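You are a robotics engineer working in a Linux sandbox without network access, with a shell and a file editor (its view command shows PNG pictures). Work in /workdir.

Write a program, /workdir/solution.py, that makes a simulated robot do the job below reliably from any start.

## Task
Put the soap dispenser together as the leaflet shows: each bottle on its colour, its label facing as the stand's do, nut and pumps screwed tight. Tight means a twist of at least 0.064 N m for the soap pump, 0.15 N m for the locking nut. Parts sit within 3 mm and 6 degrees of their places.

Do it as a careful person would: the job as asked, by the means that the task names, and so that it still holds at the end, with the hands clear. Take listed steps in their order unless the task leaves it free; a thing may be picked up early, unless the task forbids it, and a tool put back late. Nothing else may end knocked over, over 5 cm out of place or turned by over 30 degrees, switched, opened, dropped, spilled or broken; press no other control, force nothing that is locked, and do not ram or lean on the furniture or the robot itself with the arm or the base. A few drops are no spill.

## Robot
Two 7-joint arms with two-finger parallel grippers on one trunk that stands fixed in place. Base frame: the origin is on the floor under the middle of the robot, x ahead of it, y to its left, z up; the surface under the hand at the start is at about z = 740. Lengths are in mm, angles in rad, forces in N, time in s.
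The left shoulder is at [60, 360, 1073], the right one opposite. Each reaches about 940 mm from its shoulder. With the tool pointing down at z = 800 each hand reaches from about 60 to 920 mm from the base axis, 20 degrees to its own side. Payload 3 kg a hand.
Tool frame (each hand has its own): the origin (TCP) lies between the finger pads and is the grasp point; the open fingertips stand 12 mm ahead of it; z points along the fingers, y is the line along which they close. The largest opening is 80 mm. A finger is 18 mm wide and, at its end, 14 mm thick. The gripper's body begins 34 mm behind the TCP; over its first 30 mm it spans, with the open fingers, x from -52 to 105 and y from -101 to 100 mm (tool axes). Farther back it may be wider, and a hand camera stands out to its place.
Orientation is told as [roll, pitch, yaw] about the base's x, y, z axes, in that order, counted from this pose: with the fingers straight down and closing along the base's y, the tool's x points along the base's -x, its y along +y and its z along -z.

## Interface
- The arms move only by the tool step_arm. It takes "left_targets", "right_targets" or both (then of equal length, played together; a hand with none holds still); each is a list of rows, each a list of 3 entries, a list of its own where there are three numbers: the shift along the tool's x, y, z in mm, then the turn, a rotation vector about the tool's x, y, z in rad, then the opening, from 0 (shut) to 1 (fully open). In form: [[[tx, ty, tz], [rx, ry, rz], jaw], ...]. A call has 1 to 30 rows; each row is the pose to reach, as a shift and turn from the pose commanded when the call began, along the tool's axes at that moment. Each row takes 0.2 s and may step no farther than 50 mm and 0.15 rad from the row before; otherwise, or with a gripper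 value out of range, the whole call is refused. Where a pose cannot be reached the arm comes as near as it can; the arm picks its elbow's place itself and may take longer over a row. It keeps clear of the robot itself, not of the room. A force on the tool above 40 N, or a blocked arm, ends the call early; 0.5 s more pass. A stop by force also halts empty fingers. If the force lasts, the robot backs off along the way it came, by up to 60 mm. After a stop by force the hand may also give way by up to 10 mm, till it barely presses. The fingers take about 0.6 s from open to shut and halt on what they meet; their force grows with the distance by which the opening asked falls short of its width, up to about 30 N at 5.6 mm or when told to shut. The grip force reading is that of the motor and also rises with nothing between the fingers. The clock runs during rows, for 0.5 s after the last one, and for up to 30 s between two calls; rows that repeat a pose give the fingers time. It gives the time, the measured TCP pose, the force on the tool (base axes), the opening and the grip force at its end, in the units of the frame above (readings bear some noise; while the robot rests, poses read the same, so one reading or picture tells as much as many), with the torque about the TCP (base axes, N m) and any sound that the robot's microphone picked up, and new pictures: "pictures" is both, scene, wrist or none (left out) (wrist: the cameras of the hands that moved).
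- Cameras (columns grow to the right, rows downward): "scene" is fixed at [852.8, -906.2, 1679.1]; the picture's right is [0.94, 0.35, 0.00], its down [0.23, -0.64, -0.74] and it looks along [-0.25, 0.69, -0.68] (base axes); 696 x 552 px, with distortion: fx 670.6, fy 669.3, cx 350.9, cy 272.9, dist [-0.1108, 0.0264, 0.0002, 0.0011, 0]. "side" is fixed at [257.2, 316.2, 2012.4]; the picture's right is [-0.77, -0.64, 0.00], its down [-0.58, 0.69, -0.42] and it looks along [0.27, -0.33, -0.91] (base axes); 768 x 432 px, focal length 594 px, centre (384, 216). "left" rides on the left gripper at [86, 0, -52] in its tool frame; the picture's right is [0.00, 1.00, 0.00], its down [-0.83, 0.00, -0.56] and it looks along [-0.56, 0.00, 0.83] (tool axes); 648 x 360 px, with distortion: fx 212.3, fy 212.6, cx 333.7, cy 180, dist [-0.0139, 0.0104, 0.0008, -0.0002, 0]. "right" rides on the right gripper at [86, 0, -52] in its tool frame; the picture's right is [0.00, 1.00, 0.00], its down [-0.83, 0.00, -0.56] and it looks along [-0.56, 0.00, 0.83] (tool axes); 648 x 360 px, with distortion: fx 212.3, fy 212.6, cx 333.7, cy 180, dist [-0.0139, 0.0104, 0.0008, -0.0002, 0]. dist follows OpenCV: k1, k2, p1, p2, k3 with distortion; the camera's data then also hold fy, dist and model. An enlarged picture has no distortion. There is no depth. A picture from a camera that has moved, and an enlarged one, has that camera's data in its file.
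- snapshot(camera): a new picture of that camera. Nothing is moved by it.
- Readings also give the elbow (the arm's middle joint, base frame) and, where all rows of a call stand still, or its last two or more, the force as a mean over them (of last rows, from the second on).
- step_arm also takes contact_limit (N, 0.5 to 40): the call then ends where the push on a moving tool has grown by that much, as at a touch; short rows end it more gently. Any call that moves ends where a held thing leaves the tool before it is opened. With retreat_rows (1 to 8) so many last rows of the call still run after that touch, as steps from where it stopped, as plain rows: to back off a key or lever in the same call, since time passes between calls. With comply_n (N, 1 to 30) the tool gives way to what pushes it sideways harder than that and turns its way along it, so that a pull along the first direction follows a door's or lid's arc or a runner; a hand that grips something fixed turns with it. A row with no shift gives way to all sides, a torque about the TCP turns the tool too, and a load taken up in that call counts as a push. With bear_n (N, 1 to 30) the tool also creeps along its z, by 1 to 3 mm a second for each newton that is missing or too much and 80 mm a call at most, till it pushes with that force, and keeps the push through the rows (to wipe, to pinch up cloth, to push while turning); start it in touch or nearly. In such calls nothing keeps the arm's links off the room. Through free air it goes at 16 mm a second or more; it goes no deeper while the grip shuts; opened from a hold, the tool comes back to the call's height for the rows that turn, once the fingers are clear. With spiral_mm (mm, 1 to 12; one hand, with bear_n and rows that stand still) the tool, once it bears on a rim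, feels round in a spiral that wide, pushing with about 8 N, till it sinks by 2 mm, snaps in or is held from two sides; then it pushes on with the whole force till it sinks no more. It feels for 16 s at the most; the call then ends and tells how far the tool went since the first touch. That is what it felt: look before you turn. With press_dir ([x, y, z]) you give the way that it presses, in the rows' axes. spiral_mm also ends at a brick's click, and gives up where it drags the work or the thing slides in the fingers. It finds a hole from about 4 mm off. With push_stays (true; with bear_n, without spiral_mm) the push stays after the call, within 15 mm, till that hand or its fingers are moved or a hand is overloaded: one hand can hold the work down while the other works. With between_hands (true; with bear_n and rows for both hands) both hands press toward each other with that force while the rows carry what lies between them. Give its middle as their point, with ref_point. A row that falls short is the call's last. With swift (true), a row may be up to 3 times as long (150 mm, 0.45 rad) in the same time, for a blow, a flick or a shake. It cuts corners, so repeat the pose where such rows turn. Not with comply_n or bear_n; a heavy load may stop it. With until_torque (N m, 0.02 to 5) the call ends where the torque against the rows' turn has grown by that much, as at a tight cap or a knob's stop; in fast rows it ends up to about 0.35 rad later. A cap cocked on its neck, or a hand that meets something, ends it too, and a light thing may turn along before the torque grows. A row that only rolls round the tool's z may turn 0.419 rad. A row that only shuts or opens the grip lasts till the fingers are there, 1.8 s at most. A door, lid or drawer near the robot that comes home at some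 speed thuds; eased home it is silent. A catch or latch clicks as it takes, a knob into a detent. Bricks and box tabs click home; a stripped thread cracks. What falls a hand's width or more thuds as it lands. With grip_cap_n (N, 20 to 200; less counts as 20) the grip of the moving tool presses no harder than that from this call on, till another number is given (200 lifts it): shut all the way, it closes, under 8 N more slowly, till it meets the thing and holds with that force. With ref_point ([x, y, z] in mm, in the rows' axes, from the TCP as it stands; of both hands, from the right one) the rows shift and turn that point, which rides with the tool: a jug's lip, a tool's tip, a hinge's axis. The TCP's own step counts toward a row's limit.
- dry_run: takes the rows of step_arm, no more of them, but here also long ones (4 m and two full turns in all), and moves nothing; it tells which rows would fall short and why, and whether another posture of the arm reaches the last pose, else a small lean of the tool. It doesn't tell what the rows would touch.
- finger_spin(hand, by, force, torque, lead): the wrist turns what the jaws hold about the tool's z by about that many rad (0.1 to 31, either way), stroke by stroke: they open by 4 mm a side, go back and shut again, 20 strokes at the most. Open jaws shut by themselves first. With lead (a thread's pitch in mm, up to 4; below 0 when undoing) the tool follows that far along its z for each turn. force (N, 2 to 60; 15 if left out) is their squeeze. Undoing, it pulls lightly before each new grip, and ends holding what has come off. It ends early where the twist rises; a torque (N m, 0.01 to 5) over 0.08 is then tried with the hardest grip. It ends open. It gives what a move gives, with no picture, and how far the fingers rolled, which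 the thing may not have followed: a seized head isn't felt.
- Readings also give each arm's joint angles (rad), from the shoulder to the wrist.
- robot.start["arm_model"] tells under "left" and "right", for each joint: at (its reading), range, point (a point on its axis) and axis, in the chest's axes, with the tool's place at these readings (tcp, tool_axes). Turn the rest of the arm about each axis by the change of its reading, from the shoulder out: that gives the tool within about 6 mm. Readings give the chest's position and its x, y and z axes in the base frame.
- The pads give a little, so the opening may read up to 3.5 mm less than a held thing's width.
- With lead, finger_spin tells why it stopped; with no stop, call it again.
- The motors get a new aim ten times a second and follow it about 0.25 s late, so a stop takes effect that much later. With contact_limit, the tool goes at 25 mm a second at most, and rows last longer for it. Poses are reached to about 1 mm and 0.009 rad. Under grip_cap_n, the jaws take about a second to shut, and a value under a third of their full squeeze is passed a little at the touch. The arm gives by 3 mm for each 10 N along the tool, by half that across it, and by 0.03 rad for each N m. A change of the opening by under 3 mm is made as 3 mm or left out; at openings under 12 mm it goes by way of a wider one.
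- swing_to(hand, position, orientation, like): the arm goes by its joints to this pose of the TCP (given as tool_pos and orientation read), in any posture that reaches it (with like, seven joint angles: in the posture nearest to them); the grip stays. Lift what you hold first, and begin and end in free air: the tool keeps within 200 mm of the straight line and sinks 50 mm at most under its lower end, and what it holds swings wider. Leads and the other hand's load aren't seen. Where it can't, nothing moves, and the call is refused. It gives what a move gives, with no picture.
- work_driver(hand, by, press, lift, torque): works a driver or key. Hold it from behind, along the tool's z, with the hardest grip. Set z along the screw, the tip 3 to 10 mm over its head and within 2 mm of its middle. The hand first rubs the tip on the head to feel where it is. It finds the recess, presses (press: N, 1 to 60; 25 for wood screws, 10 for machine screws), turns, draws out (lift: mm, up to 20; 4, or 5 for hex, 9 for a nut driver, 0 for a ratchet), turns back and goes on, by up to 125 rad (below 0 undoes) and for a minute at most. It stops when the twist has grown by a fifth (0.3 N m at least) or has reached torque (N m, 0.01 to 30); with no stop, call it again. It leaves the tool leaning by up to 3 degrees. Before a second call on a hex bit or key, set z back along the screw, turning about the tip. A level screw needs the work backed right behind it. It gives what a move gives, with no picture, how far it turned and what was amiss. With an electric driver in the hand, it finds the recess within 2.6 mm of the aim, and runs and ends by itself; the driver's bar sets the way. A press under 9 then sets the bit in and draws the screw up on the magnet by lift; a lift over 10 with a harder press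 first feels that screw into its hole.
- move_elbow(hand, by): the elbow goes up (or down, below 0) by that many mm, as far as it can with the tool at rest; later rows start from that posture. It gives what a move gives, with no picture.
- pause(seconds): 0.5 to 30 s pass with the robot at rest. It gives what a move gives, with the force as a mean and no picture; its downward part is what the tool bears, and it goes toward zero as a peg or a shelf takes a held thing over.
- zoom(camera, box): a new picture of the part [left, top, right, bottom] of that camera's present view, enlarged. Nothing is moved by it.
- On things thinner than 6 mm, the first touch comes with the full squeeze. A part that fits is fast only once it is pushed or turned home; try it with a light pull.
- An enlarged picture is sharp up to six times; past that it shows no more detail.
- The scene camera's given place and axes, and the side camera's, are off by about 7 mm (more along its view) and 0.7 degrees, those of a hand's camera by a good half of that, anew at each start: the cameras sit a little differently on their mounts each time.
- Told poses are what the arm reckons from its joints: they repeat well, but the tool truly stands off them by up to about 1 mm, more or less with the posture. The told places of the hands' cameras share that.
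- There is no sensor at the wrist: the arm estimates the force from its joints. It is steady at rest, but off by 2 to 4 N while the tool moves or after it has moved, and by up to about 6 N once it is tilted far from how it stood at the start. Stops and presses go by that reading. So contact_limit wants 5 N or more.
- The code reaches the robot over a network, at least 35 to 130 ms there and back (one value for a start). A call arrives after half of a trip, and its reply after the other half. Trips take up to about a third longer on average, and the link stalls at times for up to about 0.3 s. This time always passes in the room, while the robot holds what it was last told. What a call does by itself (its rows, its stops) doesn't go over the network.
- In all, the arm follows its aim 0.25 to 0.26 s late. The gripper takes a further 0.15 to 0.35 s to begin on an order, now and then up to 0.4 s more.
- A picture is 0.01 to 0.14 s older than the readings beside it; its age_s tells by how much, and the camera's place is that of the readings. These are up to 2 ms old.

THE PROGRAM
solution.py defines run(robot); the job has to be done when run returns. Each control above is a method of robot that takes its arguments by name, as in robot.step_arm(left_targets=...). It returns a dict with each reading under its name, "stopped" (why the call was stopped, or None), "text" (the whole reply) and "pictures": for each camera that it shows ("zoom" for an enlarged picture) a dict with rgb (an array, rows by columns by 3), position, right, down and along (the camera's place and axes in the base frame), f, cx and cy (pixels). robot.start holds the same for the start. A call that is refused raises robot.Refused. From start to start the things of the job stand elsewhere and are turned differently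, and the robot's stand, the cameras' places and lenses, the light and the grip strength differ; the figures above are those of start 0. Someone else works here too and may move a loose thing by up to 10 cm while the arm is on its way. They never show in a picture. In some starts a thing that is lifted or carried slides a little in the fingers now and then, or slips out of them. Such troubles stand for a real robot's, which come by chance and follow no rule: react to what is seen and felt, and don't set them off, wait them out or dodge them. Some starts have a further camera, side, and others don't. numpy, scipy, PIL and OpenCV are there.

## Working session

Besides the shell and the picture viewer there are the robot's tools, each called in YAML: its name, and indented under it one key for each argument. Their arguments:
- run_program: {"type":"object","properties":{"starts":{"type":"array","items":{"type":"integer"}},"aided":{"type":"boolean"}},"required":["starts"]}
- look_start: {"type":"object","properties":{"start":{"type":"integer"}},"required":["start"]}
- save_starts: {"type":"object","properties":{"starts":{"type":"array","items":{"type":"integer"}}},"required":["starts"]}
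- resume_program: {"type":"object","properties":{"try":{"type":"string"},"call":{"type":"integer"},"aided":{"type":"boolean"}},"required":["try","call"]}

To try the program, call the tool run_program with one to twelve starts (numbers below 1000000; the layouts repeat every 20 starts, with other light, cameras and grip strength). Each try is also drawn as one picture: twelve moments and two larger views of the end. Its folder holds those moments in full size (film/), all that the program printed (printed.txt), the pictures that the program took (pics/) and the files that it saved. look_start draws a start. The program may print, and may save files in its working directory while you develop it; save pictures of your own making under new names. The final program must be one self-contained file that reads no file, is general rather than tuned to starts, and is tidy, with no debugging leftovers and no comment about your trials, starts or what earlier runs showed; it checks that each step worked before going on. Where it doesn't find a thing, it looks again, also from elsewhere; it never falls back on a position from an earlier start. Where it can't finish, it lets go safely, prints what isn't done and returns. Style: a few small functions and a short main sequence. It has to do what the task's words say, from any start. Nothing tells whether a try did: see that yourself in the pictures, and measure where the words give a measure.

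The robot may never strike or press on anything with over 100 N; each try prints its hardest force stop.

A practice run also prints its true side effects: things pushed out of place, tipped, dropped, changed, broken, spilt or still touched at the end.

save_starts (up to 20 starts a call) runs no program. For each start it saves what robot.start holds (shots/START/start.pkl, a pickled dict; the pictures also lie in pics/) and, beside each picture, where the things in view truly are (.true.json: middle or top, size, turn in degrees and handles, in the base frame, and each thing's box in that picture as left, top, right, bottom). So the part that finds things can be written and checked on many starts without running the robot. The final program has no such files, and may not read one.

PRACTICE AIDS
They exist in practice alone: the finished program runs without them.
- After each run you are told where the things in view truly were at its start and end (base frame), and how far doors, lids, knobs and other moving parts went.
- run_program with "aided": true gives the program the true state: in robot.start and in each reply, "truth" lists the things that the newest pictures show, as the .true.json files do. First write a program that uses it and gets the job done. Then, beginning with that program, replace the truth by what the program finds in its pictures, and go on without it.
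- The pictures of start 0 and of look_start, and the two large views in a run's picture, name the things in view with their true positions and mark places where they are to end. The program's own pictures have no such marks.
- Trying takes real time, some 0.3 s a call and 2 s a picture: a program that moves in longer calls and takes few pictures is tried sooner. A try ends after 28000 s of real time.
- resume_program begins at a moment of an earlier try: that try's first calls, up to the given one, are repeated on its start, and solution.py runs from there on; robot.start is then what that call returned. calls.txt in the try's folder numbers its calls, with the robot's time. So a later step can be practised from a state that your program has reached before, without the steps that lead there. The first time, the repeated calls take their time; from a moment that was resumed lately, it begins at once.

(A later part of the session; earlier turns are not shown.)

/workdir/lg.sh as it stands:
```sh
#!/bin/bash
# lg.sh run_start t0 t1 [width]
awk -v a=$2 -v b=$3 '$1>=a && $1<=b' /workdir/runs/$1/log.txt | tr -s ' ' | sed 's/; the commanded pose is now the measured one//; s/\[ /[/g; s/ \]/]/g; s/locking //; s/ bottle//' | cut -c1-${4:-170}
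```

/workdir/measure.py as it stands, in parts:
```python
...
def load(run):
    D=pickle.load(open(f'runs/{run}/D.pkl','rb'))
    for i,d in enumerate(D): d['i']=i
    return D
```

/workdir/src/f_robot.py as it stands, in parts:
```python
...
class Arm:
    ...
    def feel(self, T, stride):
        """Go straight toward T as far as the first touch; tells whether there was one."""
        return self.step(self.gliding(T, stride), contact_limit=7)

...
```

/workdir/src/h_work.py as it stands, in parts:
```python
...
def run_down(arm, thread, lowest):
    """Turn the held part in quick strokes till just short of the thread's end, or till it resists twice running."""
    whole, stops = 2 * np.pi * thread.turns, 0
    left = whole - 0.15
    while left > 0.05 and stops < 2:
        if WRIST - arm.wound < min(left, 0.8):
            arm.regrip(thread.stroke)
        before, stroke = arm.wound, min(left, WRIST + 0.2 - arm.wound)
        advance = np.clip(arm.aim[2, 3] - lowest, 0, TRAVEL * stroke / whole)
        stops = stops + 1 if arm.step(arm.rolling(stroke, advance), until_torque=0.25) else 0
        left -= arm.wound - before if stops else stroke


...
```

```bash
cd /workdir && cat > st.py <<'E'
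import pickle,sys,glob
for d in sorted(glob.glob(f'runs/{sys.argv[1]}*')):
    D=pickle.load(open(d+'/V.pkl','rb'));last=None;o=d.split('start')[1]+':'
    times={}
    for l in open(d+'/log.txt'):
        w=l.split()
        if len(w)>2 and w[1]=='.': times[int(w[2])]=w[0]
    for v in D['views']:
        for t in v['truth']:
            if 'stand' in t['name']:
                c=(*t['centre'],t['yaw'])
                if c!=last: o+=f" @{times.get(max([k for k in times if k<=v['call']],default=0),0)} "+','.join('%g'%x for x in c);last=c
    print(o[:600])
E
python3 st.py 019; python3 st.py 015
```

```text
20: @4 655,-40,813,-90 @792 654,-41,813,-90 @859 653,-84,812,-88 @892 652,-102,812,-90 @927 661,-126,812,-90 @958 648,-151,888,-79 @961 661,-84,867,-83 @973 657,-45,813,-84 @1007 658,-53,813,-84 @1042 659,-68,813,-84 @1071 667,-122,899,-78 @1074 657,-20,867,-78 @1082 648,25,812,-78
21: @4 655,110,813,-90 @689 654,109,813,-91 @967 644,104,813,-81
22: @5 755,110,813,-90 @588 754,109,813,-90 @601 757,85,849,-90 @602 757,89,842,-90 @605 757,88,841,-90 @614 758,71,853,-90 @616 758,81,839,-90 @621 755,85,813,-91 @664 733,-19,863,-170 @665 736,-19,861,-170 @668 767,-15,812,-169 @720 797,-40,811,-178
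23: @4 655,-90,813,-90 @335 657,-90,813,-89 @349 656,-91,813,-90 @364 655,-91,813,-90 @378 655,-92,813,-90 @395 654,-92,813,-90 @408 654,-94,813,-91 @427 653,-94,813,-91 @439 652,-95,813,-91 @588 653,-95,813,-91 @602 652,-97,813,-92
24: @4 655,-40,813,-90 @388 655,-41,813,-90 @430 655,-42,813,-90 @450 655,-60,813,-91 @517 673,-120,895,-113 @531 642,0,812,-80 @612 635,32,812,-81 @662 630,68,812,-87 @702 629,63,812,-88
25: @5 655,10,813,-90 @703 654,9,813,-91 @729 650,-30,812,-90 @772 649,-20,813,-90 @808 652,-14,849,-87 @809 652,-12,842,-87 @812 652,-11,843,-87 @821 652,-43,849,-91 @831 651,-44,848,-91
27: @4 705,110,813,-90
28: @4 655,-40,813,-90 @425 655,-41,813,-90 @437 656,-63,850,-90 @438 658,-58,840,-91 @441 658,-48,838,-92 @452 655,-62,813,-92 @464 657,-63,849,-90 @466 657,-53,839,-89 @468 656,-53,838,-90 @477 651,-82,847,-90 @478 653,-87,841,-89 @484 652,-102,812,-90 @527 648,-114,812,-89 @563 646,-128,812,-90 @593 657,-164,877,-103 @602 664,-146,812,-106 @636 655,-170,812,-108 @673 670,-123,813,-105 @710 682,-89,812,-110 @747 700,-37,812,-100
0: @4 655,-40,813,-90
6: @4 655,10,813,-90
7: @6 705,110,813,-90
```

```bash
cd /workdir && ./lg.sh 019_start21 691 970 150 | sed 's/step_ //; s/contact_limit/CL/; s/until_torque/UT/' | grep -v "swing" | awk '!(/ \. / && $5==1 && $0 !~ /CL/ && n++%4)' | cut -c1-140
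```

```text
692 . 511 l 1 [652.9 -10.5 946.9] e [-0.1 -0.7 -0.2] F [0.7 -0.4 -1.1] Tz 0.06 w 38.4 j7 -2.8
696 refit close_in pump v [178] share 0.69 [418.3 -68.6 755.2] tilt89 yaw36 d[0. -1. 0.1] r[-1.1 -0.8 0.] TRUE [400.0, -48.0, 753.0] y35 t90
700 . 514 l 15 [420.1 -70.5 804.] e [0.4 0.2 0.1] F [0.3 0.6 2.1] Tz 0.34 w 38.4 j7 -0.0
700 refit close_in pump v [178, 179] share 0.66 [418.4 -68.6 755.2] tilt89 yaw36 d[0.2 0. -0.] r[-0.1 0.5 0.2] TRUE [400.0, -48.0, 753.0] y3
703 . 517 l 10 CL [420.2 -70.2 758.4] e [0.3 0.4 -0.5] F [0.7 0.8 1.4] Tz 0.45 w 38.4 j7 -0.0
706 . 519 l 3 [419.6 -70.3 803.8] e [-0.3 0.3 -0.1] F [1.2 0.2 -0.2] Tz 0.13 w 28.9 j7 -0.0
707 . 520 l 6 [419.7 -70.6 954.9] e [-0.2 0. -0.4] F [0.4 0.2 0.] Tz 0.31 w 28.9 j7 -0.1
711 inhand pump v 180 share 0.67 [-0. 0. 1.3 0.1 1.3 -0.2] [655.2 171.6 1018.8] tilt1 yaw15 TRUE [652.0, 172.0, 993.0] y-77 t1
713 . 523 l 3 [656.8 176.3 990.9] e [-0. -0. -0.2] F [0. 0.7 2.2] Tz 0.13 w 28.9 j7 -2.2
713 inhand pump v 181 share 0.66 [-0.2 0.1 -0.2 0. -0.2 -0.1] [655.5 172.2 987.8] tilt0 yaw15 TRUE [652.0, 173.0, 961.0] y-77 t0
720 . 526 l 30 CL [657.5 176.2 894.1] e [0.7 -0.1 10.5] F [-0.2 1.7 0.3] Tz 0.07 w 28.9 j7 -2.3 stopped in row 30 (left hand): the fo
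720 MISHAP the pump has slipped
721 . 528 l 1 [657.6 176.3 894.2] e [0.1 0.1 0.1] F [-0.2 1.6 0.3] Tz 0.06 w 28.9 j7 -2.3
723 . 529 l 8 [656.8 176.8 1003.2] e [-0.7 0.6 0.2] F [-0.5 -0.8 -0.7] Tz -0.08 w 28.9 j7 -2.2
728 inhand pump v 183 share 0.66 [-0.4 0.1 -0.1 0.1 -0.7 -0.1] [418. -68.5 951.7] tilt89 yaw35 TRUE [401.0, -49.0, 950.0] y32 t88
732 . 533 l 13 [420. -70.9 804.5] e [-0.2 0.2 0.] F [0.3 -0.3 2.] Tz 0.21 w 28.9 j7 -0.0
732 inhand pump v 184 share 0.67 [-0.3 0. -0. -0.1 -0.8 -0.1] [418.3 -68.4 800.2] tilt89 yaw36 TRUE [401.0, -49.0, 798.0] y32 t88
736 . 536 l 15 CL [420.3 -71.5 758.5] e [0.1 -0.4 6.] F [0.2 -0.7 1.] Tz 0.29 w 28.9 j7 -0.0 stopped in row 15 (left hand): the force
738 . 538 l 4 [429.5 -84.6 784.1] e [-0.4 0.2 0.5] F [-0.3 -1.1 -0.4] Tz -0.07 w 38.0 j7 -0.0
739 . 539 l 1 [430.1 -84.1 803.6] e [0.2 0.7 -0.] F [0.1 -0.6 -0.1] Tz 0.0 w 38.0 j7 -0.0
741 . 541 l 5 [429.6 -84.4 950.3] e [-0.3 0.4 0.4] F [-0.2 0.9 -0.7] Tz 0.2 w 38.0 j7 -0.1
741 refit withdraw pump v [185, 186] share 0.7 [418.9 -69.1 755.2] tilt89 yaw36 d[0.3 -0. 1.] r[1. -2.3 -0.1] TRUE [401.0, -49.0, 753.0] y35
741 orient [418.9 -69.1 755.2] tilt89 yaw36 sure 1.00
741 SEARCH pump
763 spot pump True 0.53 [418.9 -68.3 754.7] tilt90 yaw-146 cpu 1.9
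763 orient [418.9 -68.3 754.7] tilt90 yaw35 sure 1.00
763 plan pump fit 24 cpu 0.2 right w30 tilt25>65 off[0. 0. 0. 0. 0. 0.] cost 8.2 to [655.6 172.2 883.] tilt0 yaw120
770 refit close_in pump v [197] share 0.64 [418.4 -67.7 755.] tilt90 yaw35 d[-0.5 0.6 0.3] r[-0.3 0.5 -0.] TRUE [401.0, -49.0, 753.0] y35 t9
774 . 564 r 15 [419.4 -69.4 803.6] e [-0.2 -0.2 -0.5] F [0.9 -0.8 2.8] Tz 0.2 w 39.1 j7 -2.3
774 refit close_in pump v [197, 198] share 0.67 [419.3 -68.7 755.6] tilt90 yaw35 d[0.9 -1. 0.6] r[0.7 -1.9 0.2] TRUE [401.0, -49.0, 753.0] y
777 . 567 r 9 CL [420.2 -70.2 759.7] e [-0.1 0. 0.] F [-0.5 -0.6 1.3] Tz 0.15 w 39.1 j7 -2.4
780 . 569 r 3 [419.6 -69.9 804.4] e [-0.7 0.3 -0.3] F [-0.2 -1.5 0.1] Tz -0.07 w 29.3 j7 -2.3
782 . 570 r 6 [419.8 -70.6 956.1] e [-0.5 -0.4 -0.1] F [0.7 -0.2 0.6] Tz 0.14 w 29.3 j7 -2.1
785 inhand pump v 199 share 0.71 [-0.6 -0.7 0.2 -0.2 -0.2 -0.1] [655.1 173. 1020.2] tilt0 yaw120 TRUE [657.0, 170.0, 993.0] y26 t1
786 . 573 r 3 [651.3 172.2 990.2] e [-0.2 -0.1 0.4] F [3.2 -2.7 2.1] Tz 0.42 w 29.3 j7 -1.1
786 inhand pump v 200 share 0.7 [-1.1 -0.2 0.4 -0.2 -0. -0.1] [655.4 172.1 988.4] tilt0 yaw120 TRUE [657.0, 168.0, 961.0] y26 t1
787 . 575 r 1 [651.3 172.1 990.] e [-0.2 -0.2 0.2] F [3.1 -2.7 2.] Tz 0.42 w 29.3 j7 -1.1
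794 . 576 r 30 CL [651.9 172.5 892.7] e [0.4 0.2 10.4] F [1.5 -0.7 1.3] Tz 0.24 w 29.3 j7 -1.0 stopped in row 30 (right hand): the fo
794 inhand pump v 201 share 0.62 [-1.4 -0.6 0.4 -0.1 -2.1 -0.1] [655.7 173. 889.3] tilt2 yaw120 TRUE [657.0, 169.0, 864.0] y27 t2
796 . 578 r 3 spiral_mm [651.4 172.3 884.7] e [-0.5 -0.2 -8.] F [0.4 -0.7 0.3] Tz 0.25 w 29.3 j7 -0.9 the right tool went since the first to
799 . 580 r 3 [624.7 172.5 896.4] e [0.6 -0.8 -0.8] F [2.9 -1.3 1.2] Tz 0.11 w 38.0 j7 -0.9
801 . 583 r 2 [624.4 173.6 961.8] e [0.3 0.3 -0.8] F [1.7 -0.5 -1.2] Tz 0.01 w 38.0 j7 -1.0
801 refit withdraw pump v [202, 203] share 0.63 [655.6 172.2 881.5] tilt0 yaw119 d[0.4 -0.6 0.1] r[-0.2 -1.3 -0.4] TRUE [657.0, 169.0, 856.0
801 orient [655.6 172.2 881.5] tilt0 yaw118 sure 1.00
811 refit close_in pump v [204] share 0.66 [655.4 171.5 881.8] tilt1 yaw117 d[-0.2 -0.7 0.3] r[0.3 0.9 -0.6] TRUE [657.0, 169.0, 856.0] y27 
812 . 590 l 2 [655.8 171.1 931.7] e [0.4 -0.4 -0.1] F [-1.2 0.8 1.3] Tz 0.05 w 44.1 j7 -0.1
812 refit close_in pump v [204, 205] share 0.66 [655.4 171.5 882.1] tilt1 yaw117 d[-0. 0.1 0.3] r[0. -0.2 -0.3] TRUE [657.0, 169.0, 856.0] y
813 . 592 l 1 [655.9 171.1 931.7] e [0.5 -0.4 -0.1] F [-1.1 0.7 1.2] Tz 0.05 w 44.1 j7 -0.1
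816 . 593 l 9 CL [655.6 171.7 886.9] e [0.2 0.2 -0.2] F [-0.3 0.1 2.7] Tz 0.15 w 44.1 j7 -0.1
818 orient [655.4 171.5 882.1] tilt1 yaw118 sure 1.00
819 . 595 l 4 CL [655.6 171.4 888.2] e [0.2 -0.1 -4.9] F [0.2 -0.2 0.4] Tz 0.03 w 29.6 j7 -0.1 stopped in row 4 (left hand): the forc
820 . 596 l 1 CL [655.5 171.5 887.1] e [-0.1 0.1 0.5] F [0.6 -0.3 2.8] Tz 0.07 w 29.6 j7 -0.1
822 . 597 l 9 UT [655.4 171.3 885.7] e [-0.2 -0.1 0.7] F [0.9 -1.3 2.1] Tz 0.03 w 29.6 j7 -3.1
826 . 598 l 10 [655.5 171.5 884.9] e [-0.1 0.1 -0.1] F [-0.1 -0.5 0.1] Tz 0.05 w 30.0 j7 -0.2
829 . 599 l 8 UT [655.6 171.5 883.4] e [-0. 0.1 -0.1] F [-0.4 -0.5 0.8] Tz 0.04 w 30.0 j7 -3.1
832 . 600 l 10 [655.4 171.7 883.] e [-0.2 0.3 -0.5] F [0.3 0.6 0.7] Tz 0.1 w 29.6 j7 -0.2
835 . 601 l 8 UT [655.7 171.8 882.1] e [0.1 0.4 0.1] F [0.6 -2.2 0.2] Tz -0.02 w 29.6 j7 -3.1
838 . 602 l 10 [655.4 171.7 882.2] e [-0.2 0.3 0.2] F [0.6 -0.6 0.] Tz 0.0 w 30.0 j7 -0.2
841 . 603 l 7 UT [655.3 171.4 881.2] e [-0.3 0. 0.2] F [0.2 0.5 -0.2] Tz 0.13 w 30.0 j7 -2.8
844 . 604 l 10 [655.4 171.8 881.2] e [-0.2 0.4 0.2] F [-0.4 -0.6 0.9] Tz 0.03 w 29.6 j7 0.1
847 . 607 l 1 [655.3 171.6 881.2] e [-0.3 0.2 0.2] F [-1. -0.7 0.4] Tz 0.13 w 29.6 j7 -0.1
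850 . 611 l 1 [655.2 171.4 881.] e [-0.4 0. -0.] F [0. -0.6 0.9] Tz 0.13 w 29.6 j7 -0.3
853 TIGHTEN True
854 . 615 l 3 [654.9 171.4 910.6] e [-0.6 -0. -0.4] F [0.3 -0.7 -0.2] Tz 0.05 w 43.7 j7 -0.5
855 . 616 l 1 [655.5 171.5 931.] e [-0. 0.1 0.] F [-1.3 -1. -0.4] Tz 0.03 w 43.7 j7 -0.5
856 refit withdraw pump v [206, 207] share 0.58 [654.3 171.9 876.2] tilt2 yaw113 d[-1.1 0.4 -0.8] r[1. 0.2 -4.3] TRUE [655.0, 168.0, 850.0] 
856 orient [654.3 171.9 876.2] tilt2 yaw100 sure 1.00
856 screwed pump True TRUE [655.0, 168.0, 850.0] y9 t0
856 INSTALL pump True
856 plan pump fit 24 cpu 0.2 None
856 plan pump stage 40 cpu 0.5 right w30 tilt26>25 off[0. 0. 0. 0. 0. 0.] cost 6.3 to [515.1 -329.7 755.] tilt90 yaw50
864 refit close_in pump v [208] share 0.64 [755.8 -159. 765.8] tilt89 yaw18 d[-0.1 2.1 0.1] r[0.4 0. -1.4] TRUE [762.0, -187.0, 764.0] y-161
867 . 625 r 14 [755.9 -161. 814.7] e [-0.5 -0.1 -0.1] F [0.5 -0.7 0.2] Tz 0.11 w 38.0 j7 -2.0
867 refit close_in pump v [208, 209] share 0.58 [756.3 -160.5 766.3] tilt90 yaw19 d[0.5 -1.5 0.5] r[-1.2 0.3 0.1] TRUE [762.0, -187.0, 764.0
871 . 628 r 9 CL [757. -162.3 770.5] e [0. -0.1 0.2] F [1.6 -0.9 0.9] Tz 0.11 w 38.0 j7 -2.0
872 . 629 r 1 [757. -162.2 770.5] e [0. 0. 0.2] F [1.7 -0.8 0.9] Tz 0.11 w 28.9 j7 -2.0
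873 . 630 r 4 [757.1 -161.9 815.2] e [0.1 0.3 -0.1] F [-0.2 -0.1 0.2] Tz -0.12 w 28.9 j7 -1.9
875 . 631 r 5 [756.5 -162.5 955.7] e [-0.5 -0.3 -0.4] F [0.8 -2.2 0.1] Tz 0.11 w 28.9 j7 -1.9
878 inhand pump v 210 share 0.67 [0.3 -0.2 -0.7 0.2 -0. 0.4] [515. -329.4 952.3] tilt90 yaw50 TRUE [534.0, -350.0, 950.0] y-130 t90
881 . 634 r 13 [516.6 -331.1 804.5] e [-0. -0.2 0.3] F [1.5 -0.6 3.] Tz 0.15 w 28.9 j7 -2.7
881 inhand pump v 211 share 0.62 [0. -0.4 -0.6 0.1 -0.1 0.] [515.1 -329.8 800.3] tilt90 yaw50 TRUE [534.0, -350.0, 798.0] y-130 t90
885 . 637 r 15 CL [516.6 -331.1 759.5] e [-0. -0.2 7.3] F [0.2 -0.2 2.2] Tz 0.05 w 28.9 j7 -2.7 stopped in row 15 (right hand): the f
888 . 639 r 3 [526.6 -339.5 787.] e [0.2 -0.3 0.3] F [1.7 -0.2 1.6] Tz -0.18 w 38.0 j7 -2.7
890 . 642 r 5 [526.1 -339.7 949.3] e [-0.3 -0.5 -0.] F [0. -0.6 0.] Tz -0.12 w 38.0 j7 -2.6
890 refit withdraw pump v [212, 213] share 0.66 [515.4 -329.5 755.] tilt90 yaw50 d[0.3 0.4 -0.2] r[0.8 -0.5 -0.3] TRUE [534.0, -350.0, 753.0
890 orient [515.4 -329.5 755.] tilt90 yaw50 sure 1.00
890 INSTALL pump False
890 plan pump fit 24 cpu 0.3 right w30 tilt45>45 off[0. 0. 0. 0. 0. 0.] cost 9.1 to [655.5 110.2 883.] tilt0 yaw-0
892 . 644 r 1 [526.3 -339.6 949.1] e [-0.1 -0.4 -0.2] F [0.1 -0.4 0.4] Tz -0.08 w 38.0 j7 -2.6
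895 refit close_in pump v [214] share 0.65 [515.8 -329.2 755.3] tilt88 yaw49 d[0.4 0.3 0.3] r[0.4 2.1 0.1] TRUE [534.0, -350.0, 753.0] y-130
899 . 647 r 15 [512.7 -327.1 803.8] e [-0.8 0.1 0.2] F [2.1 -0.8 2.2] Tz 0.07 w 38.0 j7 -0.4
899 refit close_in pump v [214, 215] share 0.62 [515.7 -329.1 755.2] tilt88 yaw49 d[-0.1 0.1 -0.1] r[-3. 2.1 0.1] TRUE [534.0, -350.0, 753.0
902 . 650 r 10 CL [513.5 -327.1 758.5] e [-0. -0.2 0.] F [1.8 -1.6 1.] Tz 0.28 w 38.0 j7 -0.3
904 . 652 r 3 [513.4 -327.2 803.2] e [-0.1 -0.3 -0.3] F [0.8 -1.8 0.8] Tz -0.06 w 28.9 j7 -0.5
906 . 653 r 6 [513.4 -326.9 955.2] e [-0.1 -0. 0.1] F [0.7 -2.5 2.8] Tz 0.18 w 28.9 j7 -1.1
910 inhand pump v 216 share 0.66 [-1.9 -0.1 1.1 -0.3 0.5 0.4] [654.5 112.4 1020.5] tilt1 yaw-0 TRUE [652.0, 110.0, 992.0] y-93 t2
912 . 656 r 3 [657.7 105.4 990.7] e [-0.4 -0.2 0.2] F [1.9 -1.7 1.3] Tz 0.07 w 28.9 j7 -1.8
912 inhand pump v 217 share 0.66 [-0.6 -0.2 0.1 0.2 0.3 -0.2] [655.1 110. 988.2] tilt0 yaw-0 TRUE [653.0, 108.0, 960.0] y-93 t1
919 . 659 r 30 CL [657.3 106. 887.] e [-0.8 0.4 4.] F [-0.7 -0.2 1.2] Tz 0.1 w 28.9 j7 -1.9 stopped in row 30 (right hand): the force
920 . 660 r 1 [658.4 105.4 886.9] e [1.1 -0.6 -0.1] F [0.2 0. 1.6] Tz 0.0 w 37.6 j7 -1.9
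922 . 661 r 4 [668.5 87.4 908.1] e [0.3 -0.3 -0.] F [0.5 -2. 0.5] Tz -0.29 w 37.6 j7 -1.9
924 . 664 r 2 [669.2 86.2 976.6] e [1. -1.5 -0.] F [-0.6 -1.2 -0.1] Tz -0.09 w 37.6 j7 -1.9
924 refit withdraw pump v [218, 219] share 0.58 [656. 107.7 883.1] tilt0 yaw-5 d[1.3 -2.9 -1.4] r[0.1 -0.4 -4.5] TRUE [651.0, 109.0, 856.0] 
924 orient [656. 107.7 883.1] tilt0 yaw-6 sure 1.00
928 refit close_in pump v [220] share 0.6 [653.4 109.3 882.] tilt0 yaw-7 d[-2.6 1.6 -1.2] r[0.4 -0. -1.3] TRUE [651.0, 109.0, 856.0] y-93 t0
929 . 669 r 2 [653.5 109.2 931.7] e [0.1 -0.1 -0.3] F [2.4 -0.4 0.3] Tz 0.12 w 43.7 j7 -3.0
929 refit close_in pump v [220, 221] share 0.59 [653.5 109.1 882.2] tilt0 yaw-10 d[0.1 -0.2 0.2] r[0.1 -0. -2.2] TRUE [651.0, 109.0, 856.0] 
932 . 672 r 9 CL [653.4 109.1 887.6] e [-0.1 0. 0.4] F [-0.4 -2.7 1.7] Tz 0.18 w 43.7 j7 -2.9
934 . 673 r 1 [653.4 109. 887.2] e [-0.1 -0.1 0.] F [-0.5 -2.6 1.7] Tz 0.18 w 29.6 j7 -2.9
934 orient [653.5 109.1 882.2] tilt0 yaw-3 sure 1.00
936 . 674 r 4 CL [653.4 108.7 887.3] e [-0.1 -0.4 -5.9] F [0.3 -1.1 0.8] Tz 0.17 w 29.6 j7 -2.9 stopped in row 4 (right hand): the fo
936 . 675 r 1 CL [653.3 108.7 887.5] e [-0.1 0. 0.8] F [0.1 -1.1 0.8] Tz 0.17 w 29.6 j7 -2.9
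939 . 676 r 12 UT [653.5 108.9 885.3] e [0.1 0.2 0.9] F [0.7 -0.1 1.5] Tz 0.08 w 29.6 j7 1.5
943 . 677 r 10 [653.5 109.2 885.] e [0.1 0.5 0.6] F [0.3 -0.3 0.5] Tz 0.03 w 30.0 j7 -1.4
945 . 678 r 8 UT [652.9 109.5 883.1] e [-0.5 0.8 0.3] F [-0.2 -1. 1.4] Tz 0.09 w 30.0 j7 1.6
949 . 679 r 10 [653. 109.1 883.7] e [-0.4 0.4 0.9] F [-0.5 -0.5 2.3] Tz 0.06 w 29.6 j7 -1.3
952 . 680 r 8 UT [653.4 109. 882.4] e [0. 0.3 1.1] F [-0.7 1. 0.8] Tz 0.06 w 29.6 j7 1.6
955 . 681 r 10 [649.6 112.2 883.5] e [-3.8 3.5 2.2] F [-7.3 0.7 6.1] Tz -0.02 w 24.7 j7 -1.3
956 . 682 r 4 UT [654.2 112. 882.4] e [4.6 -0.2 -0.5] F [2.5 2.7 0.8] Tz 0.02 w 0.0 j7 -0.3 stopped in row 4 (right hand): the held th
960 . 686 r 1 [655.3 111.3 882.8] e [1.1 -0.7 0.5] F [3.2 0.5 0.6] Tz 0.03 w 0.0 j7 0.1
963 . 690 r 1 [655.9 110.7 883.2] e [1.7 -1.3 0.9] F [7. -0.6 1.9] Tz 0.24 w 0.0 j7 0.3
964 TIGHTEN True
966 . 692 r 4 [654. 111.1 912.5] e [-6.1 7. -0.8] F [-0.1 -1.9 0.8] Tz -0.08 w 44.5 j7 0.3
968 MISHAP the pump isn't where it was
968 refit withdraw pump v [222, 223] share 0.3 [653.5 109.1 877.] tilt0 yaw-3 d[0. 0. 0.] r[0. 0. -0.] TRUE [642.0, 103.0, 850.0] y-54 t0
968 SEARCH pump
```

```bash
cd /workdir && cat > mv.py <<'E'
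import pickle,sys,glob,numpy as np
# truth changes of things while no hand had come near them
for d in sorted(glob.glob(f'runs/{sys.argv[1]}*')):
    D=pickle.load(open(d+'/V.pkl','rb'));o=d.split('start')[1]+':'
    calls={}
    for l in open(d+'/log.txt'):
        w=l.split()
        if len(w)>2 and w[1]=='.': calls[int(w[2])]=(w[0],np.array(l.split('[')[1].split(']')[0].split(),float))
    last={}
    for v in D['views']:
        for t in v['truth']:
            n=t['name']
            if 'pump' in n: continue
            c=np.array(t['centre'])
            if n in last and np.linalg.norm(c-last[n][0])>8:
                near=min([np.linalg.norm(p-last[n][0]) for k,(tt,p) in calls.items() if last[n][1]-3<=k<=v['call']],default=999)
                if near>(42 if 'bottle' not in n else 75) and 'stand' not in n and not last.get('done'+n): o+=f" @{calls[max(k for k in calls if k<=v['call'])][0]} {n.replace('dispenser ','')} {last[n][0].astype(int)}>{c.astype(int)} near{near:.0f}"
                last['done'+n]=1
            last[n]=c,v['call']
    print(o[:330])
E
python3 mv.py 015; python3 mv.py 019; python3 - <<'E'
import pickle
D=pickle.load(open('/workdir/runs/019_start21/V.pkl','rb'))
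for t in D['views'][0]['truth'][:4]: print(t)
E
```

```text
0: @255 locking bar [535 -40 758]>[549 -83 758] near54
6:
7:
20: @927 work board [625 -41 784]>[627 -66 784] near209
21:
22: @720 soap leaflet [1004  120  873]>[1011  125  873] near216
23:
24:
25:
27:
28: @527 work board [625 -40 784]>[625 -53 784] near209
{'name': 'yellow dispenser bottle', 'centre': [754.0, 143.0, 811.0], 'size': [42.0, 42.0, 121.0], 'yaw': 128.0, 'tilt': 0, 'foot_top_z': [751.0, 872.0]}
{'name': 'blue dispenser bottle', 'centre': [696.0, 482.0, 761.0], 'size': [42.0, 42.0, 121.0], 'yaw': -168.0, 'tilt': 90, 'foot_top_z': [740.0, 782.0]}
{'name': 'green dispenser bottle', 'centre': [875.0, 344.0, 763.0], 'size': [42.0, 42.0, 121.0], 'yaw': -107.0, 'tilt': 89, 'foot_top_z': [740.0, 786.0]}
{'name': 'locking bar', 'centre': [535.0, 110.0, 758.0], 'size': [264.0, 52.0, 15.0], 'yaw': -90.0, 'tilt': 0, 'foot_top_z': [751.0, 766.0]}
```

```bash
cd /workdir && cat t13.py off.py data.py t16.py; cat ex_lib.py ex_head.py | head -70
```

```text
from off import *
DOWN=spun(Y,np.pi)
def pads(w,a=8.7,y0=.3,y1=9.5,z0=-6,z1=8.3):
    f=[block(a,(y1-y0)/2,z0,z1,y=s*(w/2+(y0+y1)/2)) for s in(-1,1)];return Shape(f,f,(0,0,0),{},None)
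out=[];ims=[]
for k in range(20):
    V,arms,S=calibrated(k,lambda l:l['box']==[172,180,496,360])
    for a in arms:
        W=[v for v in V if v.arm is a]
        tool=lambda v:pose(v.l['pos'],Rotation.from_euler('xyz',v.l['ori']).as_rotvec())@DOWN
        sh=pads(80)
        st,share=align(sh,W,lambda s,v:(tool(v)@pose(s[...,:3]),v.T),(3,3,3),(3,2,1.5,1,.7,.5,.4,.3,.2))
        out.append([*st,share,*a.mount[:3,3]])
        if k in(0,6) and a is arms[0]: ims.append(draw(W[0],[(sh,tool(W[0])@pose(st))],about=tool(W[0])[:3,3],half=62,out=900)[320:560])
out=np.array(out);print(out.mean(0),out.std(0));print(out[[0,1,12,13,14,15]]);print(abs(out-out.mean(0)).max(0))
mont(ims,'v/a.png',2,900,240)
import os
os.environ['OPENBLAS_NUM_THREADS']='1'
import time,sys
from data import *
from mont import mont
for f in ('a_geometry','b_parts','c_vision','d_arm','e_plan'): exec(compile(open(f'src/{f}.py').read(),f'src/{f}.py','exec'))
np.set_printoptions(suppress=True,linewidth=200,precision=2)
class FakeArm:
    def __init__(s,n): s.name=n; s.mount=pose()
    def bodies(s): return []
def views_of(k,pick=lambda l:l['box']==WIDE):
    arms={n:FakeArm(n) for n in('left','right')};V=[]
    for l in survey(k):
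        if pick(l): v=View(rgb(l),arms[l['hand']],l['box']==WIDE);v.l=l;V.append(v)
    return V,list(arms.values())
def true_stand(k): return pose([t['centre'][:2] for t in truth(k) if 'stand' in t['name']][0]+[751])
def draw(v,items,k=1.5,about=None,half=80,out=300):
    a=cv2.resize(v.rgb[:,:,::-1],None,fx=k,fy=k);o=np.zeros(2)+(k-1)/2
    if about is not None:
        l=point(inverse(v.T),about);u=v.project(l)
        if not v.shows(u): return None
        k=out/(2*half*v.f/l[2]);o=out/2-k*u
        a=cv2.warpAffine(v.rgb[:,:,::-1],np.array([[k,0,o[0]],[0,k,o[1]]]),(out,out),flags=cv2.INTER_CUBIC)
    eye=v.T[:3,3]
    for sh,T in items:
        P=carry(T,sh.contour(point(inverse(T),eye))[0]);ok=first_hit(eye,P-eye,[(t,s.solids) for s,t in items]+list(v.hand))>1
        for p in v.project(carry(inverse(v.T),P[ok])):
            if v.shows(p): cv2.circle(a,tuple(np.round((p*k+o)*8).astype(int)),6,(0,0,255),-1,cv2.LINE_AA,3)
    return a
def calibrated(k,pick=lambda l:l['box']==WIDE):
    V,arms=views_of(k,pick);T,m=pickle.load(open('cal.pkl','rb'))[k]
    for a,x in zip(arms,m): a.mount=x
    return V,arms,T
def true_pose(t):
    return pose(t['centre'])@spun(Z,np.radians(t['yaw']))@spun(X,np.radians(t['tilt']))@pose([0,0,-t['size'][2]/2])
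SURVEY=lambda l:l['box'][2]-l['box'][0] in(432,216) and l['station'] in (0,1,3,4,5)
def shapes(): return [STAND,LEAFLET,BAR,*BOTTLES.values(),NUT,PUMP,PUMP,PUMP]
def scene(k):
    V,arms,S=calibrated(k,SURVEY);return V,list(zip(shapes(),pickle.load(open('found.pkl','rb'))[k]))
def strip(V,items,i,half,n=8,out=230):
    sh,T=items[i];c=point(T,sh.middle)
    ims=[draw(v,[items[i]],about=c,half=half,out=out) for v in V if not v.wide and v.sees(c[None],[(t,s.solids) for s,t in items[:2]])[0]]
    ims=[x for x in ims if x is not None][-n:]
    return ims+[ims[0]*0]*(n-len(ims))
import pickle,glob,cv2
def survey(k):
    d=glob.glob(f'runs/01[34]_start{k}')[0]
    L=pickle.load(open(d+'/L.pkl','rb'))
    F=sorted(glob.glob(d+'/pics/*_zoom.png'))
    for l,f in zip(L,F): l['file']=f
    return L
def rgb(l):
    l['rgb']=cv2.imread(l['file'])[:,:,::-1].copy(); return l
def truth(k):
    T={}
    for l in survey(k):
        for t in l['truth']:
            key=[q for q in T if q[0]==t['name'] and sum(abs(a-b) for a,b in zip(q[1],t['centre']))<8]
            T[key[0] if key else (t['name'],tuple(t['centre']))]=t
    return list(T.values())
import numpy as np
def crop(l,X,half,out=240):
    d=np.array(X,float)-l['position'];z=d@l['along']
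    if z<30: return None
    u,v=l['cx']+l['f']*(d@l['right'])/z,l['cy']+l['f']*(d@l['down'])/z
    if not(15<u<633 and 15<v<345): return None
    k=out/(2*half*l['f']/z)
    return cv2.warpAffine(cv2.imread(l['file']),np.array([[-k,0,out/2+k*u],[0,-k,out/2+k*v]]),(out,out),flags=cv2.INTER_CUBIC)
WIDE=[118,0,550,240]
from rv import *
import rv,re
MID={1:(0,0,7.5),2:(0,0,60.3),3:(0,0,60.3),4:(0,0,60.3),5:(0,0,8.5),6:(-3.5,0,58)}
KEY={'bar':1,'yellow':2,'blue':3,'green':4,'nut':5,'pump':6}
def cases(pat,kind):
    for d in sorted(glob.glob(f'runs/{pat}')):
        R=Run(d[5:]);cnt={}
        for l in open(d+'/log.txt'):
            m=re.search(r'refit '+kind+r' (?:locking )?(\w+).* v \[(\d+), (\d+)\] share (\S+) \[(.*?)\].*TRUE \[(.*?)\]',l)
            if not m or float(m[4])<.45: continue
            j=KEY[m[1]];a,b=int(m[2]),int(m[3]);c=np.array(m[6].split(','),float);e=np.array(m[5].split(),float)
            cnt[j]=cnt.get(j,0)+1
            if cnt[j]>(1 if j<5 else 3): continue
            jj=j if j<6 else min((6,7,8),key=lambda k:length(point(R.things(a)[k],PUMP.middle)-e))
            yield d,j,R.things(a)[jj],[R[a],R[b]],R.bodies(a,jj),c
def fit2(shape,T,views,others,slack,sc):
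    def placed(s,v):
        S=np.eye(4)*np.stack([1+s[...,6]]*3+[1+0*s[...,6]],-1)[...,None]
        return nudged(T,s[...,:6],shape.middle)@pose(shape.middle)@S@pose(np.negative(shape.middle)),v.T
    s,sh=align(shape,views,placed,(*slack,sc),(3,2,2,1.4,1,.7,.5,.4),others)
    return nudged(T,s[:6],shape.middle),s[6]
if __name__=='__main__':
  C=[*cases('015*','close_in'),*cases('019*','close_in')]
  for name,sl,sc in(('plain',(3,3,1.5,.06,.06,.1),1e-6),('scale',(3,3,1.5,.06,.06,.1),.02),('scale tight',(1,1,.15,.03,.03,.1),.01)):
    for grp in((1,),(2,3,4),(5,),(6,)):
        E=[]
        for d,j,T,V,B,c in C:
            if j in grp:
                T2,s=fit2(SH[j],T,V,B,sl,sc);E.append([*(point(T2,MID[j])-c)@V[1].d['tool'][:3,:3],100*s])
        print(name,grp,len(E),np.mean(E,0),np.std(E,0),np.abs(E).max(0))
import numpy as np, cv2, pickle, time
from scipy.spatial.transform import Rotation as Rot
R0=np.diag([-1.,1,-1])
def Rrpy(o): return Rot.from_euler('xyz',o).as_matrix()@R0
def rpy(R): return Rot.from_matrix(R@R0.T).as_euler('xyz')
def proj(p,X):
    d=np.array(X,float)-p['position']; z=d@p['along']
    x,y=d@p['right']/z,d@p['down']/z
    k=p.get('dist',np.zeros(5)); r=x*x+y*y; s=1+k[0]*r+k[1]*r*r
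    return p['cx']+p['f']*x*s,p['cy']+p['f']*y*s
class B:
    def __init__(s,robot):
        s.r=robot; s.last=robot.start; s.jaw={'left':1,'right':1}
    def pose(s,h): return np.array(s.last[h+'_tool_pos']),Rrpy(s.last[h+'_orientation'])
    def go(s,h,p=None,R=None,jaw=None,v=40,w=.14,hold=0,show=False,**kw):
        p0,Ra=s.pose(h)
        p=p0 if p is None else np.array(p,float); R=Ra if R is None else R
        if jaw is not None: s.jaw[h]=jaw
        d=Ra.T@(p-p0); rv=Rot.from_matrix(Ra.T@R).as_rotvec()
        n=int(max(1,np.ceil(np.linalg.norm(d)/v),np.ceil(np.linalg.norm(rv)/w)))
        m=min(n,30-hold)
        rows=[[(d*i/n).tolist(),(rv*i/n).tolist(),s.jaw[h]] for i in range(1,m+1)]
        rows+=[rows[-1]]*hold
        s.last=s.r.step_arm(**{h+'_targets':rows},**kw)
        if show or "out of reach" in s.last['text']: print(s.brief(h))
        if m<n and not s.last['stopped']: return s.go(h,p,R,jaw,v,w,hold,show,**kw)
        return s.last
    def brief(s,h):
        o='left' if h=='right' else 'right'
        return ' | '.join(l for l in s.last['text'].split('\n') if not l.startswith((o,'chest',h+'_elbow')))
    def snap(s,h):
        s.pic=s.r.snapshot(camera=h)['pictures'][h]; return s.pic
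    def zoom(s,cam,X,k):
        u,v=proj(s.pic,X); H,W=s.pic['rgb'].shape[:2]
        w,h=W/k,H/k
        l=np.clip(u-w/2,0,W-w); t=np.clip(v-h/2,0,H-h)
        return s.r.zoom(camera=cam,box=[int(l),int(t),int(l+w),int(t+h)])['pictures']['zoom']
    def aim(s,h,X,dist,az,el):
        "camera at dist from X, looking at azimuth az, el below the horizon"
        R=Rrpy([0,-(np.radians(55.9)-el),az])
        al=R@np.array([-.56,0,.83]); c=np.array(X)-al*dist
        s.go(h,c-R@np.array([86,0,-52.]),R); return s.snap(h)
    def say(b,t,h):
        r=b.last; extra=[l[:230] for l in r['text'].split('\n') if not l.startswith(('left_','right_','chest','time')) and 'joints allow' not in l]
        print(t,r['time_s'],r[h+'_tool_pos'],r[h+'_orientation'],'F',r[h+'_contact_force'],'T',r[h+'_torque'],'w',r[h+'_grip_width'],extra)
    def yaw(b,h,p,a):
        b.last=b.r.swing_to(hand=h,position=list(p),orientation=[0,0,np.radians(a)],like=[.3,0,0,2.2,0,1,.3+np.radians(a)*(1 if h=='left' else -1)])
    def truth(b,name,cam='side'):
        print('   ',[(t['centre'],t['yaw'],t['tilt']) for t in b.r.snapshot(camera=cam)['truth'] if name in t['name']])
import numpy as np, cv2, pickle, time
from scipy.spatial.transform import Rotation as Rot
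R0=np.diag([-1.,1,-1])
def Rrpy(o): return Rot.from_euler('xyz',o).as_matrix()@R0
def rpy(R): return Rot.from_matrix(R@R0.T).as_euler('xyz')
def proj(p,X):
    d=np.array(X,float)-p['position']; z=d@p['along']
    x,y=d@p['right']/z,d@p['down']/z
    k=p.get('dist',np.zeros(5)); r=x*x+y*y; s=1+k[0]*r+k[1]*r*r
    return p['cx']+p['f']*x*s,p['cy']+p['f']*y*s
class B:
    def __init__(s,robot):
        s.r=robot; s.last=robot.start; s.jaw={'left':1,'right':1}
    def pose(s,h): return np.array(s.last[h+'_tool_pos']),Rrpy(s.last[h+'_orientation'])
    def go(s,h,p=None,R=None,jaw=None,v=40,w=.14,hold=0,show=False,**kw):
        p0,Ra=s.pose(h)
        p=p0 if p is None else np.array(p,float); R=Ra if R is None else R
        if jaw is not None: s.jaw[h]=jaw
        d=Ra.T@(p-p0); rv=Rot.from_matrix(Ra.T@R).as_rotvec()
        n=int(max(1,np.ceil(np.linalg.norm(d)/v),np.ceil(np.linalg.norm(rv)/w)))
        m=min(n,30-hold)
```

```bash
cd /workdir && ./lg.sh 019_start25 213 232 260 | sed 's/step_ //; s/contact_limit/CL/' ; ./lg.sh 019_start25 233 445 230 | grep -E "plan|stopped|inhand|spot"| sed 's/step_ //; s/contact_limit/CL/'; ./lg.sh 019_start27 626 960 200 | grep -E "plan|stopped|inhand|spot|SEARCH|atseat|refit"
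```

```text
213 . 159 l swing 0 [547. 71.4 967.8] e [0.8 0.5 0.5] F [-0.9 -0.5 -0.6] Tz -0.08 w 51.1 j7 0.5
213 orient [659.4 70.9 811.1] tilt4 yaw0 sure 0.67
213 INSTALL yellow True
213 plan blue fit 1 cpu 0.4 left w42 tilt0>0 off[0. 0. 0. 0. 0. 0.] cost 4.4 to [655.5 9.5 811.] tilt0 yaw-0
214 . 161 l 1 [547. 71.4 967.6] e [0.8 0.5 0.3] F [-0.9 -0.4 -0.5] Tz -0.08 w 51.1 j7 0.5
217 . 162 l swing 0 [522.2 288.4 947.] e [0.3 0.4 -0.1] F [-0.6 -0.4 -1.3] Tz 0.0 w 51.1 j7 1.6
217 refit close_in blue v [83] share 0.62 [522.1 287.1 801.2] tilt0 yaw173 d[0.3 -0.8 0.5] r[-0.2 -0.1 -0.3] TRUE [521.0, 288.0, 811.0] y83 t0
219 . 164 l 6 [523.1 287.4 889.5] e [0.9 0. -0.7] F [-1. 0.2 3.7] Tz 0.04 w 51.1 j7 1.6
219 refit close_in blue v [83, 84] share 0.6 [522. 287.3 800.9] tilt0 yaw173 d[-0.1 0.1 -0.3] r[-0.1 -0. 0.] TRUE [521.0, 288.0, 811.0] y83 t0
220 . 166 l 1 [522.7 287. 890.1] e [0.6 -0.6 -0.1] F [-1.2 0. 3.8] Tz -0.07 w 51.1 j7 1.6
222 . 167 l 10 CL [522.9 286.8 844.5] e [0.8 -0.8 -0.4] F [-0.6 -0.7 1.4] Tz 0.0 w 51.1 j7 1.5
224 . 168 l 1 [522.9 286.8 844.6] e [0.8 -0.8 -0.3] F [-0.6 -0.9 1.3] Tz -0.02 w 42.2 j7 1.5
226 . 169 l 4 [522.6 287.6 890.3] e [0.5 0. 0.4] F [0.9 1.7 -1.] Tz -0.11 w 42.2 j7 1.6
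227 . 170 l 5 [522.6 287.2 1028.8] e [0.5 -0.4 0.1] F [0. 0.6 -1.3] Tz 0.04 w 42.2 j7 1.6
230 . 171 l swing 0 [616.3 160.1 1046.4] e [-39.2 149.9 17.8] F [-1. -2.3 -0.7] Tz -0.03 w 0.4 j7 0.3 heard: thud stopped (left hand): the held thing left the tool
230 MISHAP stopped (left hand): the held thing left the tool
231 . 172 l 1 [616.9 162.2 1047.5] e [0.6 2.1 1.1] F [-0.5 0. 0.4] Tz 0.06 w 0.0 j7 0.3
232 . 173 l 1 [616.8 162.2 1047.5] e [0.5 2.1 1.1] F [-0.5 -0.1 0.3] Tz 0.08 w 10.0 j7 0.3
248 spot blue True 0.42 [624. 167.5 800.6] tilt0 yaw179 cpu 2.3
248 plan blue fit 1 cpu 0.3 right w42 tilt8>8 off[0. 0. 0. 0. 0. 0.] cost 7.6 to [655.5 9.5 811.] tilt0 yaw-0
271 . 200 r 4 [622.8 167.8 889.8] e [-0. -0.2 -1.4] F [0.4 0.1 -0.5] Tz 0.07 w 30.0 j7 -2.3 stopped in row 4 (right hand): the held thing left the tool
271 MISHAP stopped in row 4 (right hand): the held thing left the tool
296 spot blue True 0.41 [623.3 166.9 800.7] tilt0 yaw-90 cpu 2.3
296 plan blue fit 1 cpu 0.3 left w42 tilt8>8 off[0. 0. 0. 0. 0. 0.] cost 7.9 to [655.5 9.5 811.] tilt0 yaw-0
315 . 230 l 3 [621.5 166.4 890.3] e [-0.3 -0.1 0.3] F [0.8 0.9 0.6] Tz 0.01 w 31.8 j7 0.4 stopped in row 3 (left hand): the held thing left the tool
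315 MISHAP stopped in row 3 (left hand): the held thing left the tool
333 spot blue True 0.41 [622.5 166.3 800.7] tilt0 yaw0 cpu 2.9
333 plan blue fit 1 cpu 0.4 left w22 tilt0>0 off[0. 0. 0. 0. 0. 0.] cost 9.0 to [655.5 9.5 811.] tilt0 yaw-0
349 . 258 l 3 [621.5 166.7 912.5] e [-0.3 0. 0.2] F [-0.5 -0.8 -0.8] Tz -0.03 w 0.0 j7 -1.3 stopped in row 3 (left hand): the held thing left the tool
349 MISHAP stopped in row 3 (left hand): the held thing left the tool
368 spot blue True 0.42 [625.1 167.4 800.7] tilt0 yaw3 cpu 2.8
368 plan blue fit 1 cpu 0.4 left w22 tilt0>0 off[0. 0. 0. 0. 0. 0.] cost 9.3 to [655.5 9.5 811.] tilt0 yaw-0
387 . 287 l 5 [624.2 167.3 1050.9] e [-0.3 0.2 -0.2] F [0.6 0.6 1.] Tz -0.01 w 0.0 j7 -0.3 heard: thud stopped in row 5 (left hand): the held thing left the tool
387 MISHAP stopped in row 5 (left hand): the held thing left the tool
405 spot blue True 0.23 [595.7 260.3 772.4] tilt91 yaw-66 cpu 2.9
405 plan blue fit 1 cpu 0.3 None
405 plan blue stage 48 cpu 0.3 left w42 tilt36>55 off[0. 0. 0. 0. 0. 0.] cost 7.9 to [496.4 409.8 790.] tilt0 yaw150
430 inhand blue v 145 share 0.7 [-0.8 -0.4 0.8 -0.4 0.6 -0.2] [497. 410.2 985.3] tilt0 yaw150 TRUE [496.0, 410.0, 995.0] y60 t1
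433 inhand blue v 146 share 0.7 [-1.1 -0.4 0.8 -0.5 0.6 -0.2] [496.2 410.2 835.] tilt0 yaw150 TRUE [496.0, 410.0, 845.0] y60 t1
437 . 321 l 15 CL [499.5 408.1 821.] e [0.3 -0.1 7.8] F [1.4 -0.8 2.8] Tz 0.04 w 42.2 j7 -0.3 stopped in row 15 (left hand): the force on the tool changed by as much as was asked; the commanded pose now lies on th
442 plan blue fit 1 cpu 0.4 left w42 tilt0>0 off[0. 0. 0. 0. 0. 0.] cost 4.5 to [655.5 9.5 811.] tilt0 yaw-0
626 refit withdraw bar v [202, 203] share 0.77 [718.8 110.1 865.7] tilt0 yaw-0 d[-0.1 0.1 0.] r[0.1 -0.4 -0.1] TRUE [705.0, 110.0, 857.0] y-90 t0
626 plan nut fit 24 cpu 0.6 left w24 tilt2>0 off[0. 0. 0. 0. 0. 0.] cost 4.8 to [705.6 -8.1 878.1] tilt0 yaw-75
630 refit close_in nut v [204] share 0.64 [445.5 -210.3 749.7] tilt3 yaw-90 d[-1. -0. 0.4] r[2.6 -1.8 -0.4] TRUE [446.0, -211.0, 748.0] y133 t0
634 refit close_in nut v [204, 205] share 0.66 [445.7 -210.3 749.5] tilt3 yaw-91 d[0.1 0.1 -0.2] r[-0.4 -0.1 -1.1] TRUE [446.0, -211.0, 748.0] y133 t0
640 . 473 l step_ 3 [445.3 -210.2 801.8] e [-0. 0.1 -0.2] F [-0.1 -0.4 -1.4] Tz 0.06 w 0.0 j7 -0.2 stopped in row 3 (left hand): the held thing left the tool
640 MISHAP stopped in row 3 (left hand): the held thing left the tool
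644 SEARCH nut
666 spot nut True 0.41 [390. -208.8 748.9] tilt1 yaw6 cpu 5.5
666 plan nut fit 24 cpu 0.2 None
666 plan nut stage 48 cpu 1.1 None
666 plan nut stage 48 cpu 1.8 None
666 SEARCH nut
694 spot nut True 0.42 [390. -208.6 749.3] tilt1 yaw-10 cpu 5.6
694 plan nut fit 24 cpu 0.2 None
694 plan nut stage 48 cpu 1.2 None
694 plan nut stage 48 cpu 1.9 None
694 SEARCH nut
723 spot nut True 0.42 [390.1 -208.7 749.2] tilt1 yaw6 cpu 4.0
723 plan nut fit 24 cpu 0.2 None
723 plan nut stage 48 cpu 0.9 None
723 plan nut stage 48 cpu 1.3 None
723 SEARCH nut
748 spot nut True 0.43 [390.2 -208.7 749.2] tilt1 yaw-24 cpu 5.1
748 plan nut fit 24 cpu 0.2 None
748 plan nut stage 48 cpu 1.1 None
748 plan nut stage 48 cpu 2.0 None
748 SEARCH nut
776 spot nut True 0.42 [390. -208.7 749.4] tilt1 yaw17 cpu 5.5
776 plan nut fit 24 cpu 0.2 None
776 plan nut stage 48 cpu 1.0 None
776 plan nut stage 48 cpu 1.6 None
776 SEARCH nut
804 spot nut True 0.42 [390. -208.5 749.] tilt1 yaw-7 cpu 2.7
804 plan nut fit 24 cpu 0.1 None
804 plan nut stage 48 cpu 0.7 None
804 plan nut stage 48 cpu 1.0 None
804 SEARCH nut
827 spot nut True 0.43 [390. -208.7 749.3] tilt1 yaw7 cpu 2.7
827 plan nut fit 24 cpu 0.1 None
827 plan nut stage 48 cpu 0.6 None
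827 plan nut stage 48 cpu 1.0 None
827 SEARCH nut
851 spot nut True 0.41 [389.9 -208.8 749.1] tilt1 yaw11 cpu 2.4
851 plan nut fit 24 cpu 0.1 None
851 plan nut stage 48 cpu 0.5 None
851 plan nut stage 48 cpu 0.9 None
851 SEARCH nut
874 spot nut True 0.41 [390.1 -208.7 749.2] tilt1 yaw-6 cpu 3.7
874 plan nut fit 24 cpu 0.2 None
874 plan nut stage 48 cpu 0.8 None
874 plan nut stage 48 cpu 1.4 None
874 SEARCH nut
899 spot nut True 0.42 [390. -208.8 749.1] tilt1 yaw20 cpu 4.1
899 plan nut fit 24 cpu 0.2 None
899 plan nut stage 48 cpu 0.9 None
899 plan nut stage 48 cpu 1.6 None
899 SEARCH nut
925 spot nut True 0.42 [390. -208.6 749.2] tilt1 yaw-18 cpu 3.9
925 plan nut fit 24 cpu 0.2 None
925 plan nut stage 48 cpu 0.9 None
925 plan nut stage 48 cpu 1.4 None
925 SEARCH nut
950 spot nut True 0.43 [390. -208.7 749.4] tilt1 yaw-11 cpu 3.9
950 MISHAP at the nut: stopped in row 3 (left hand): the held thing left the tool
```

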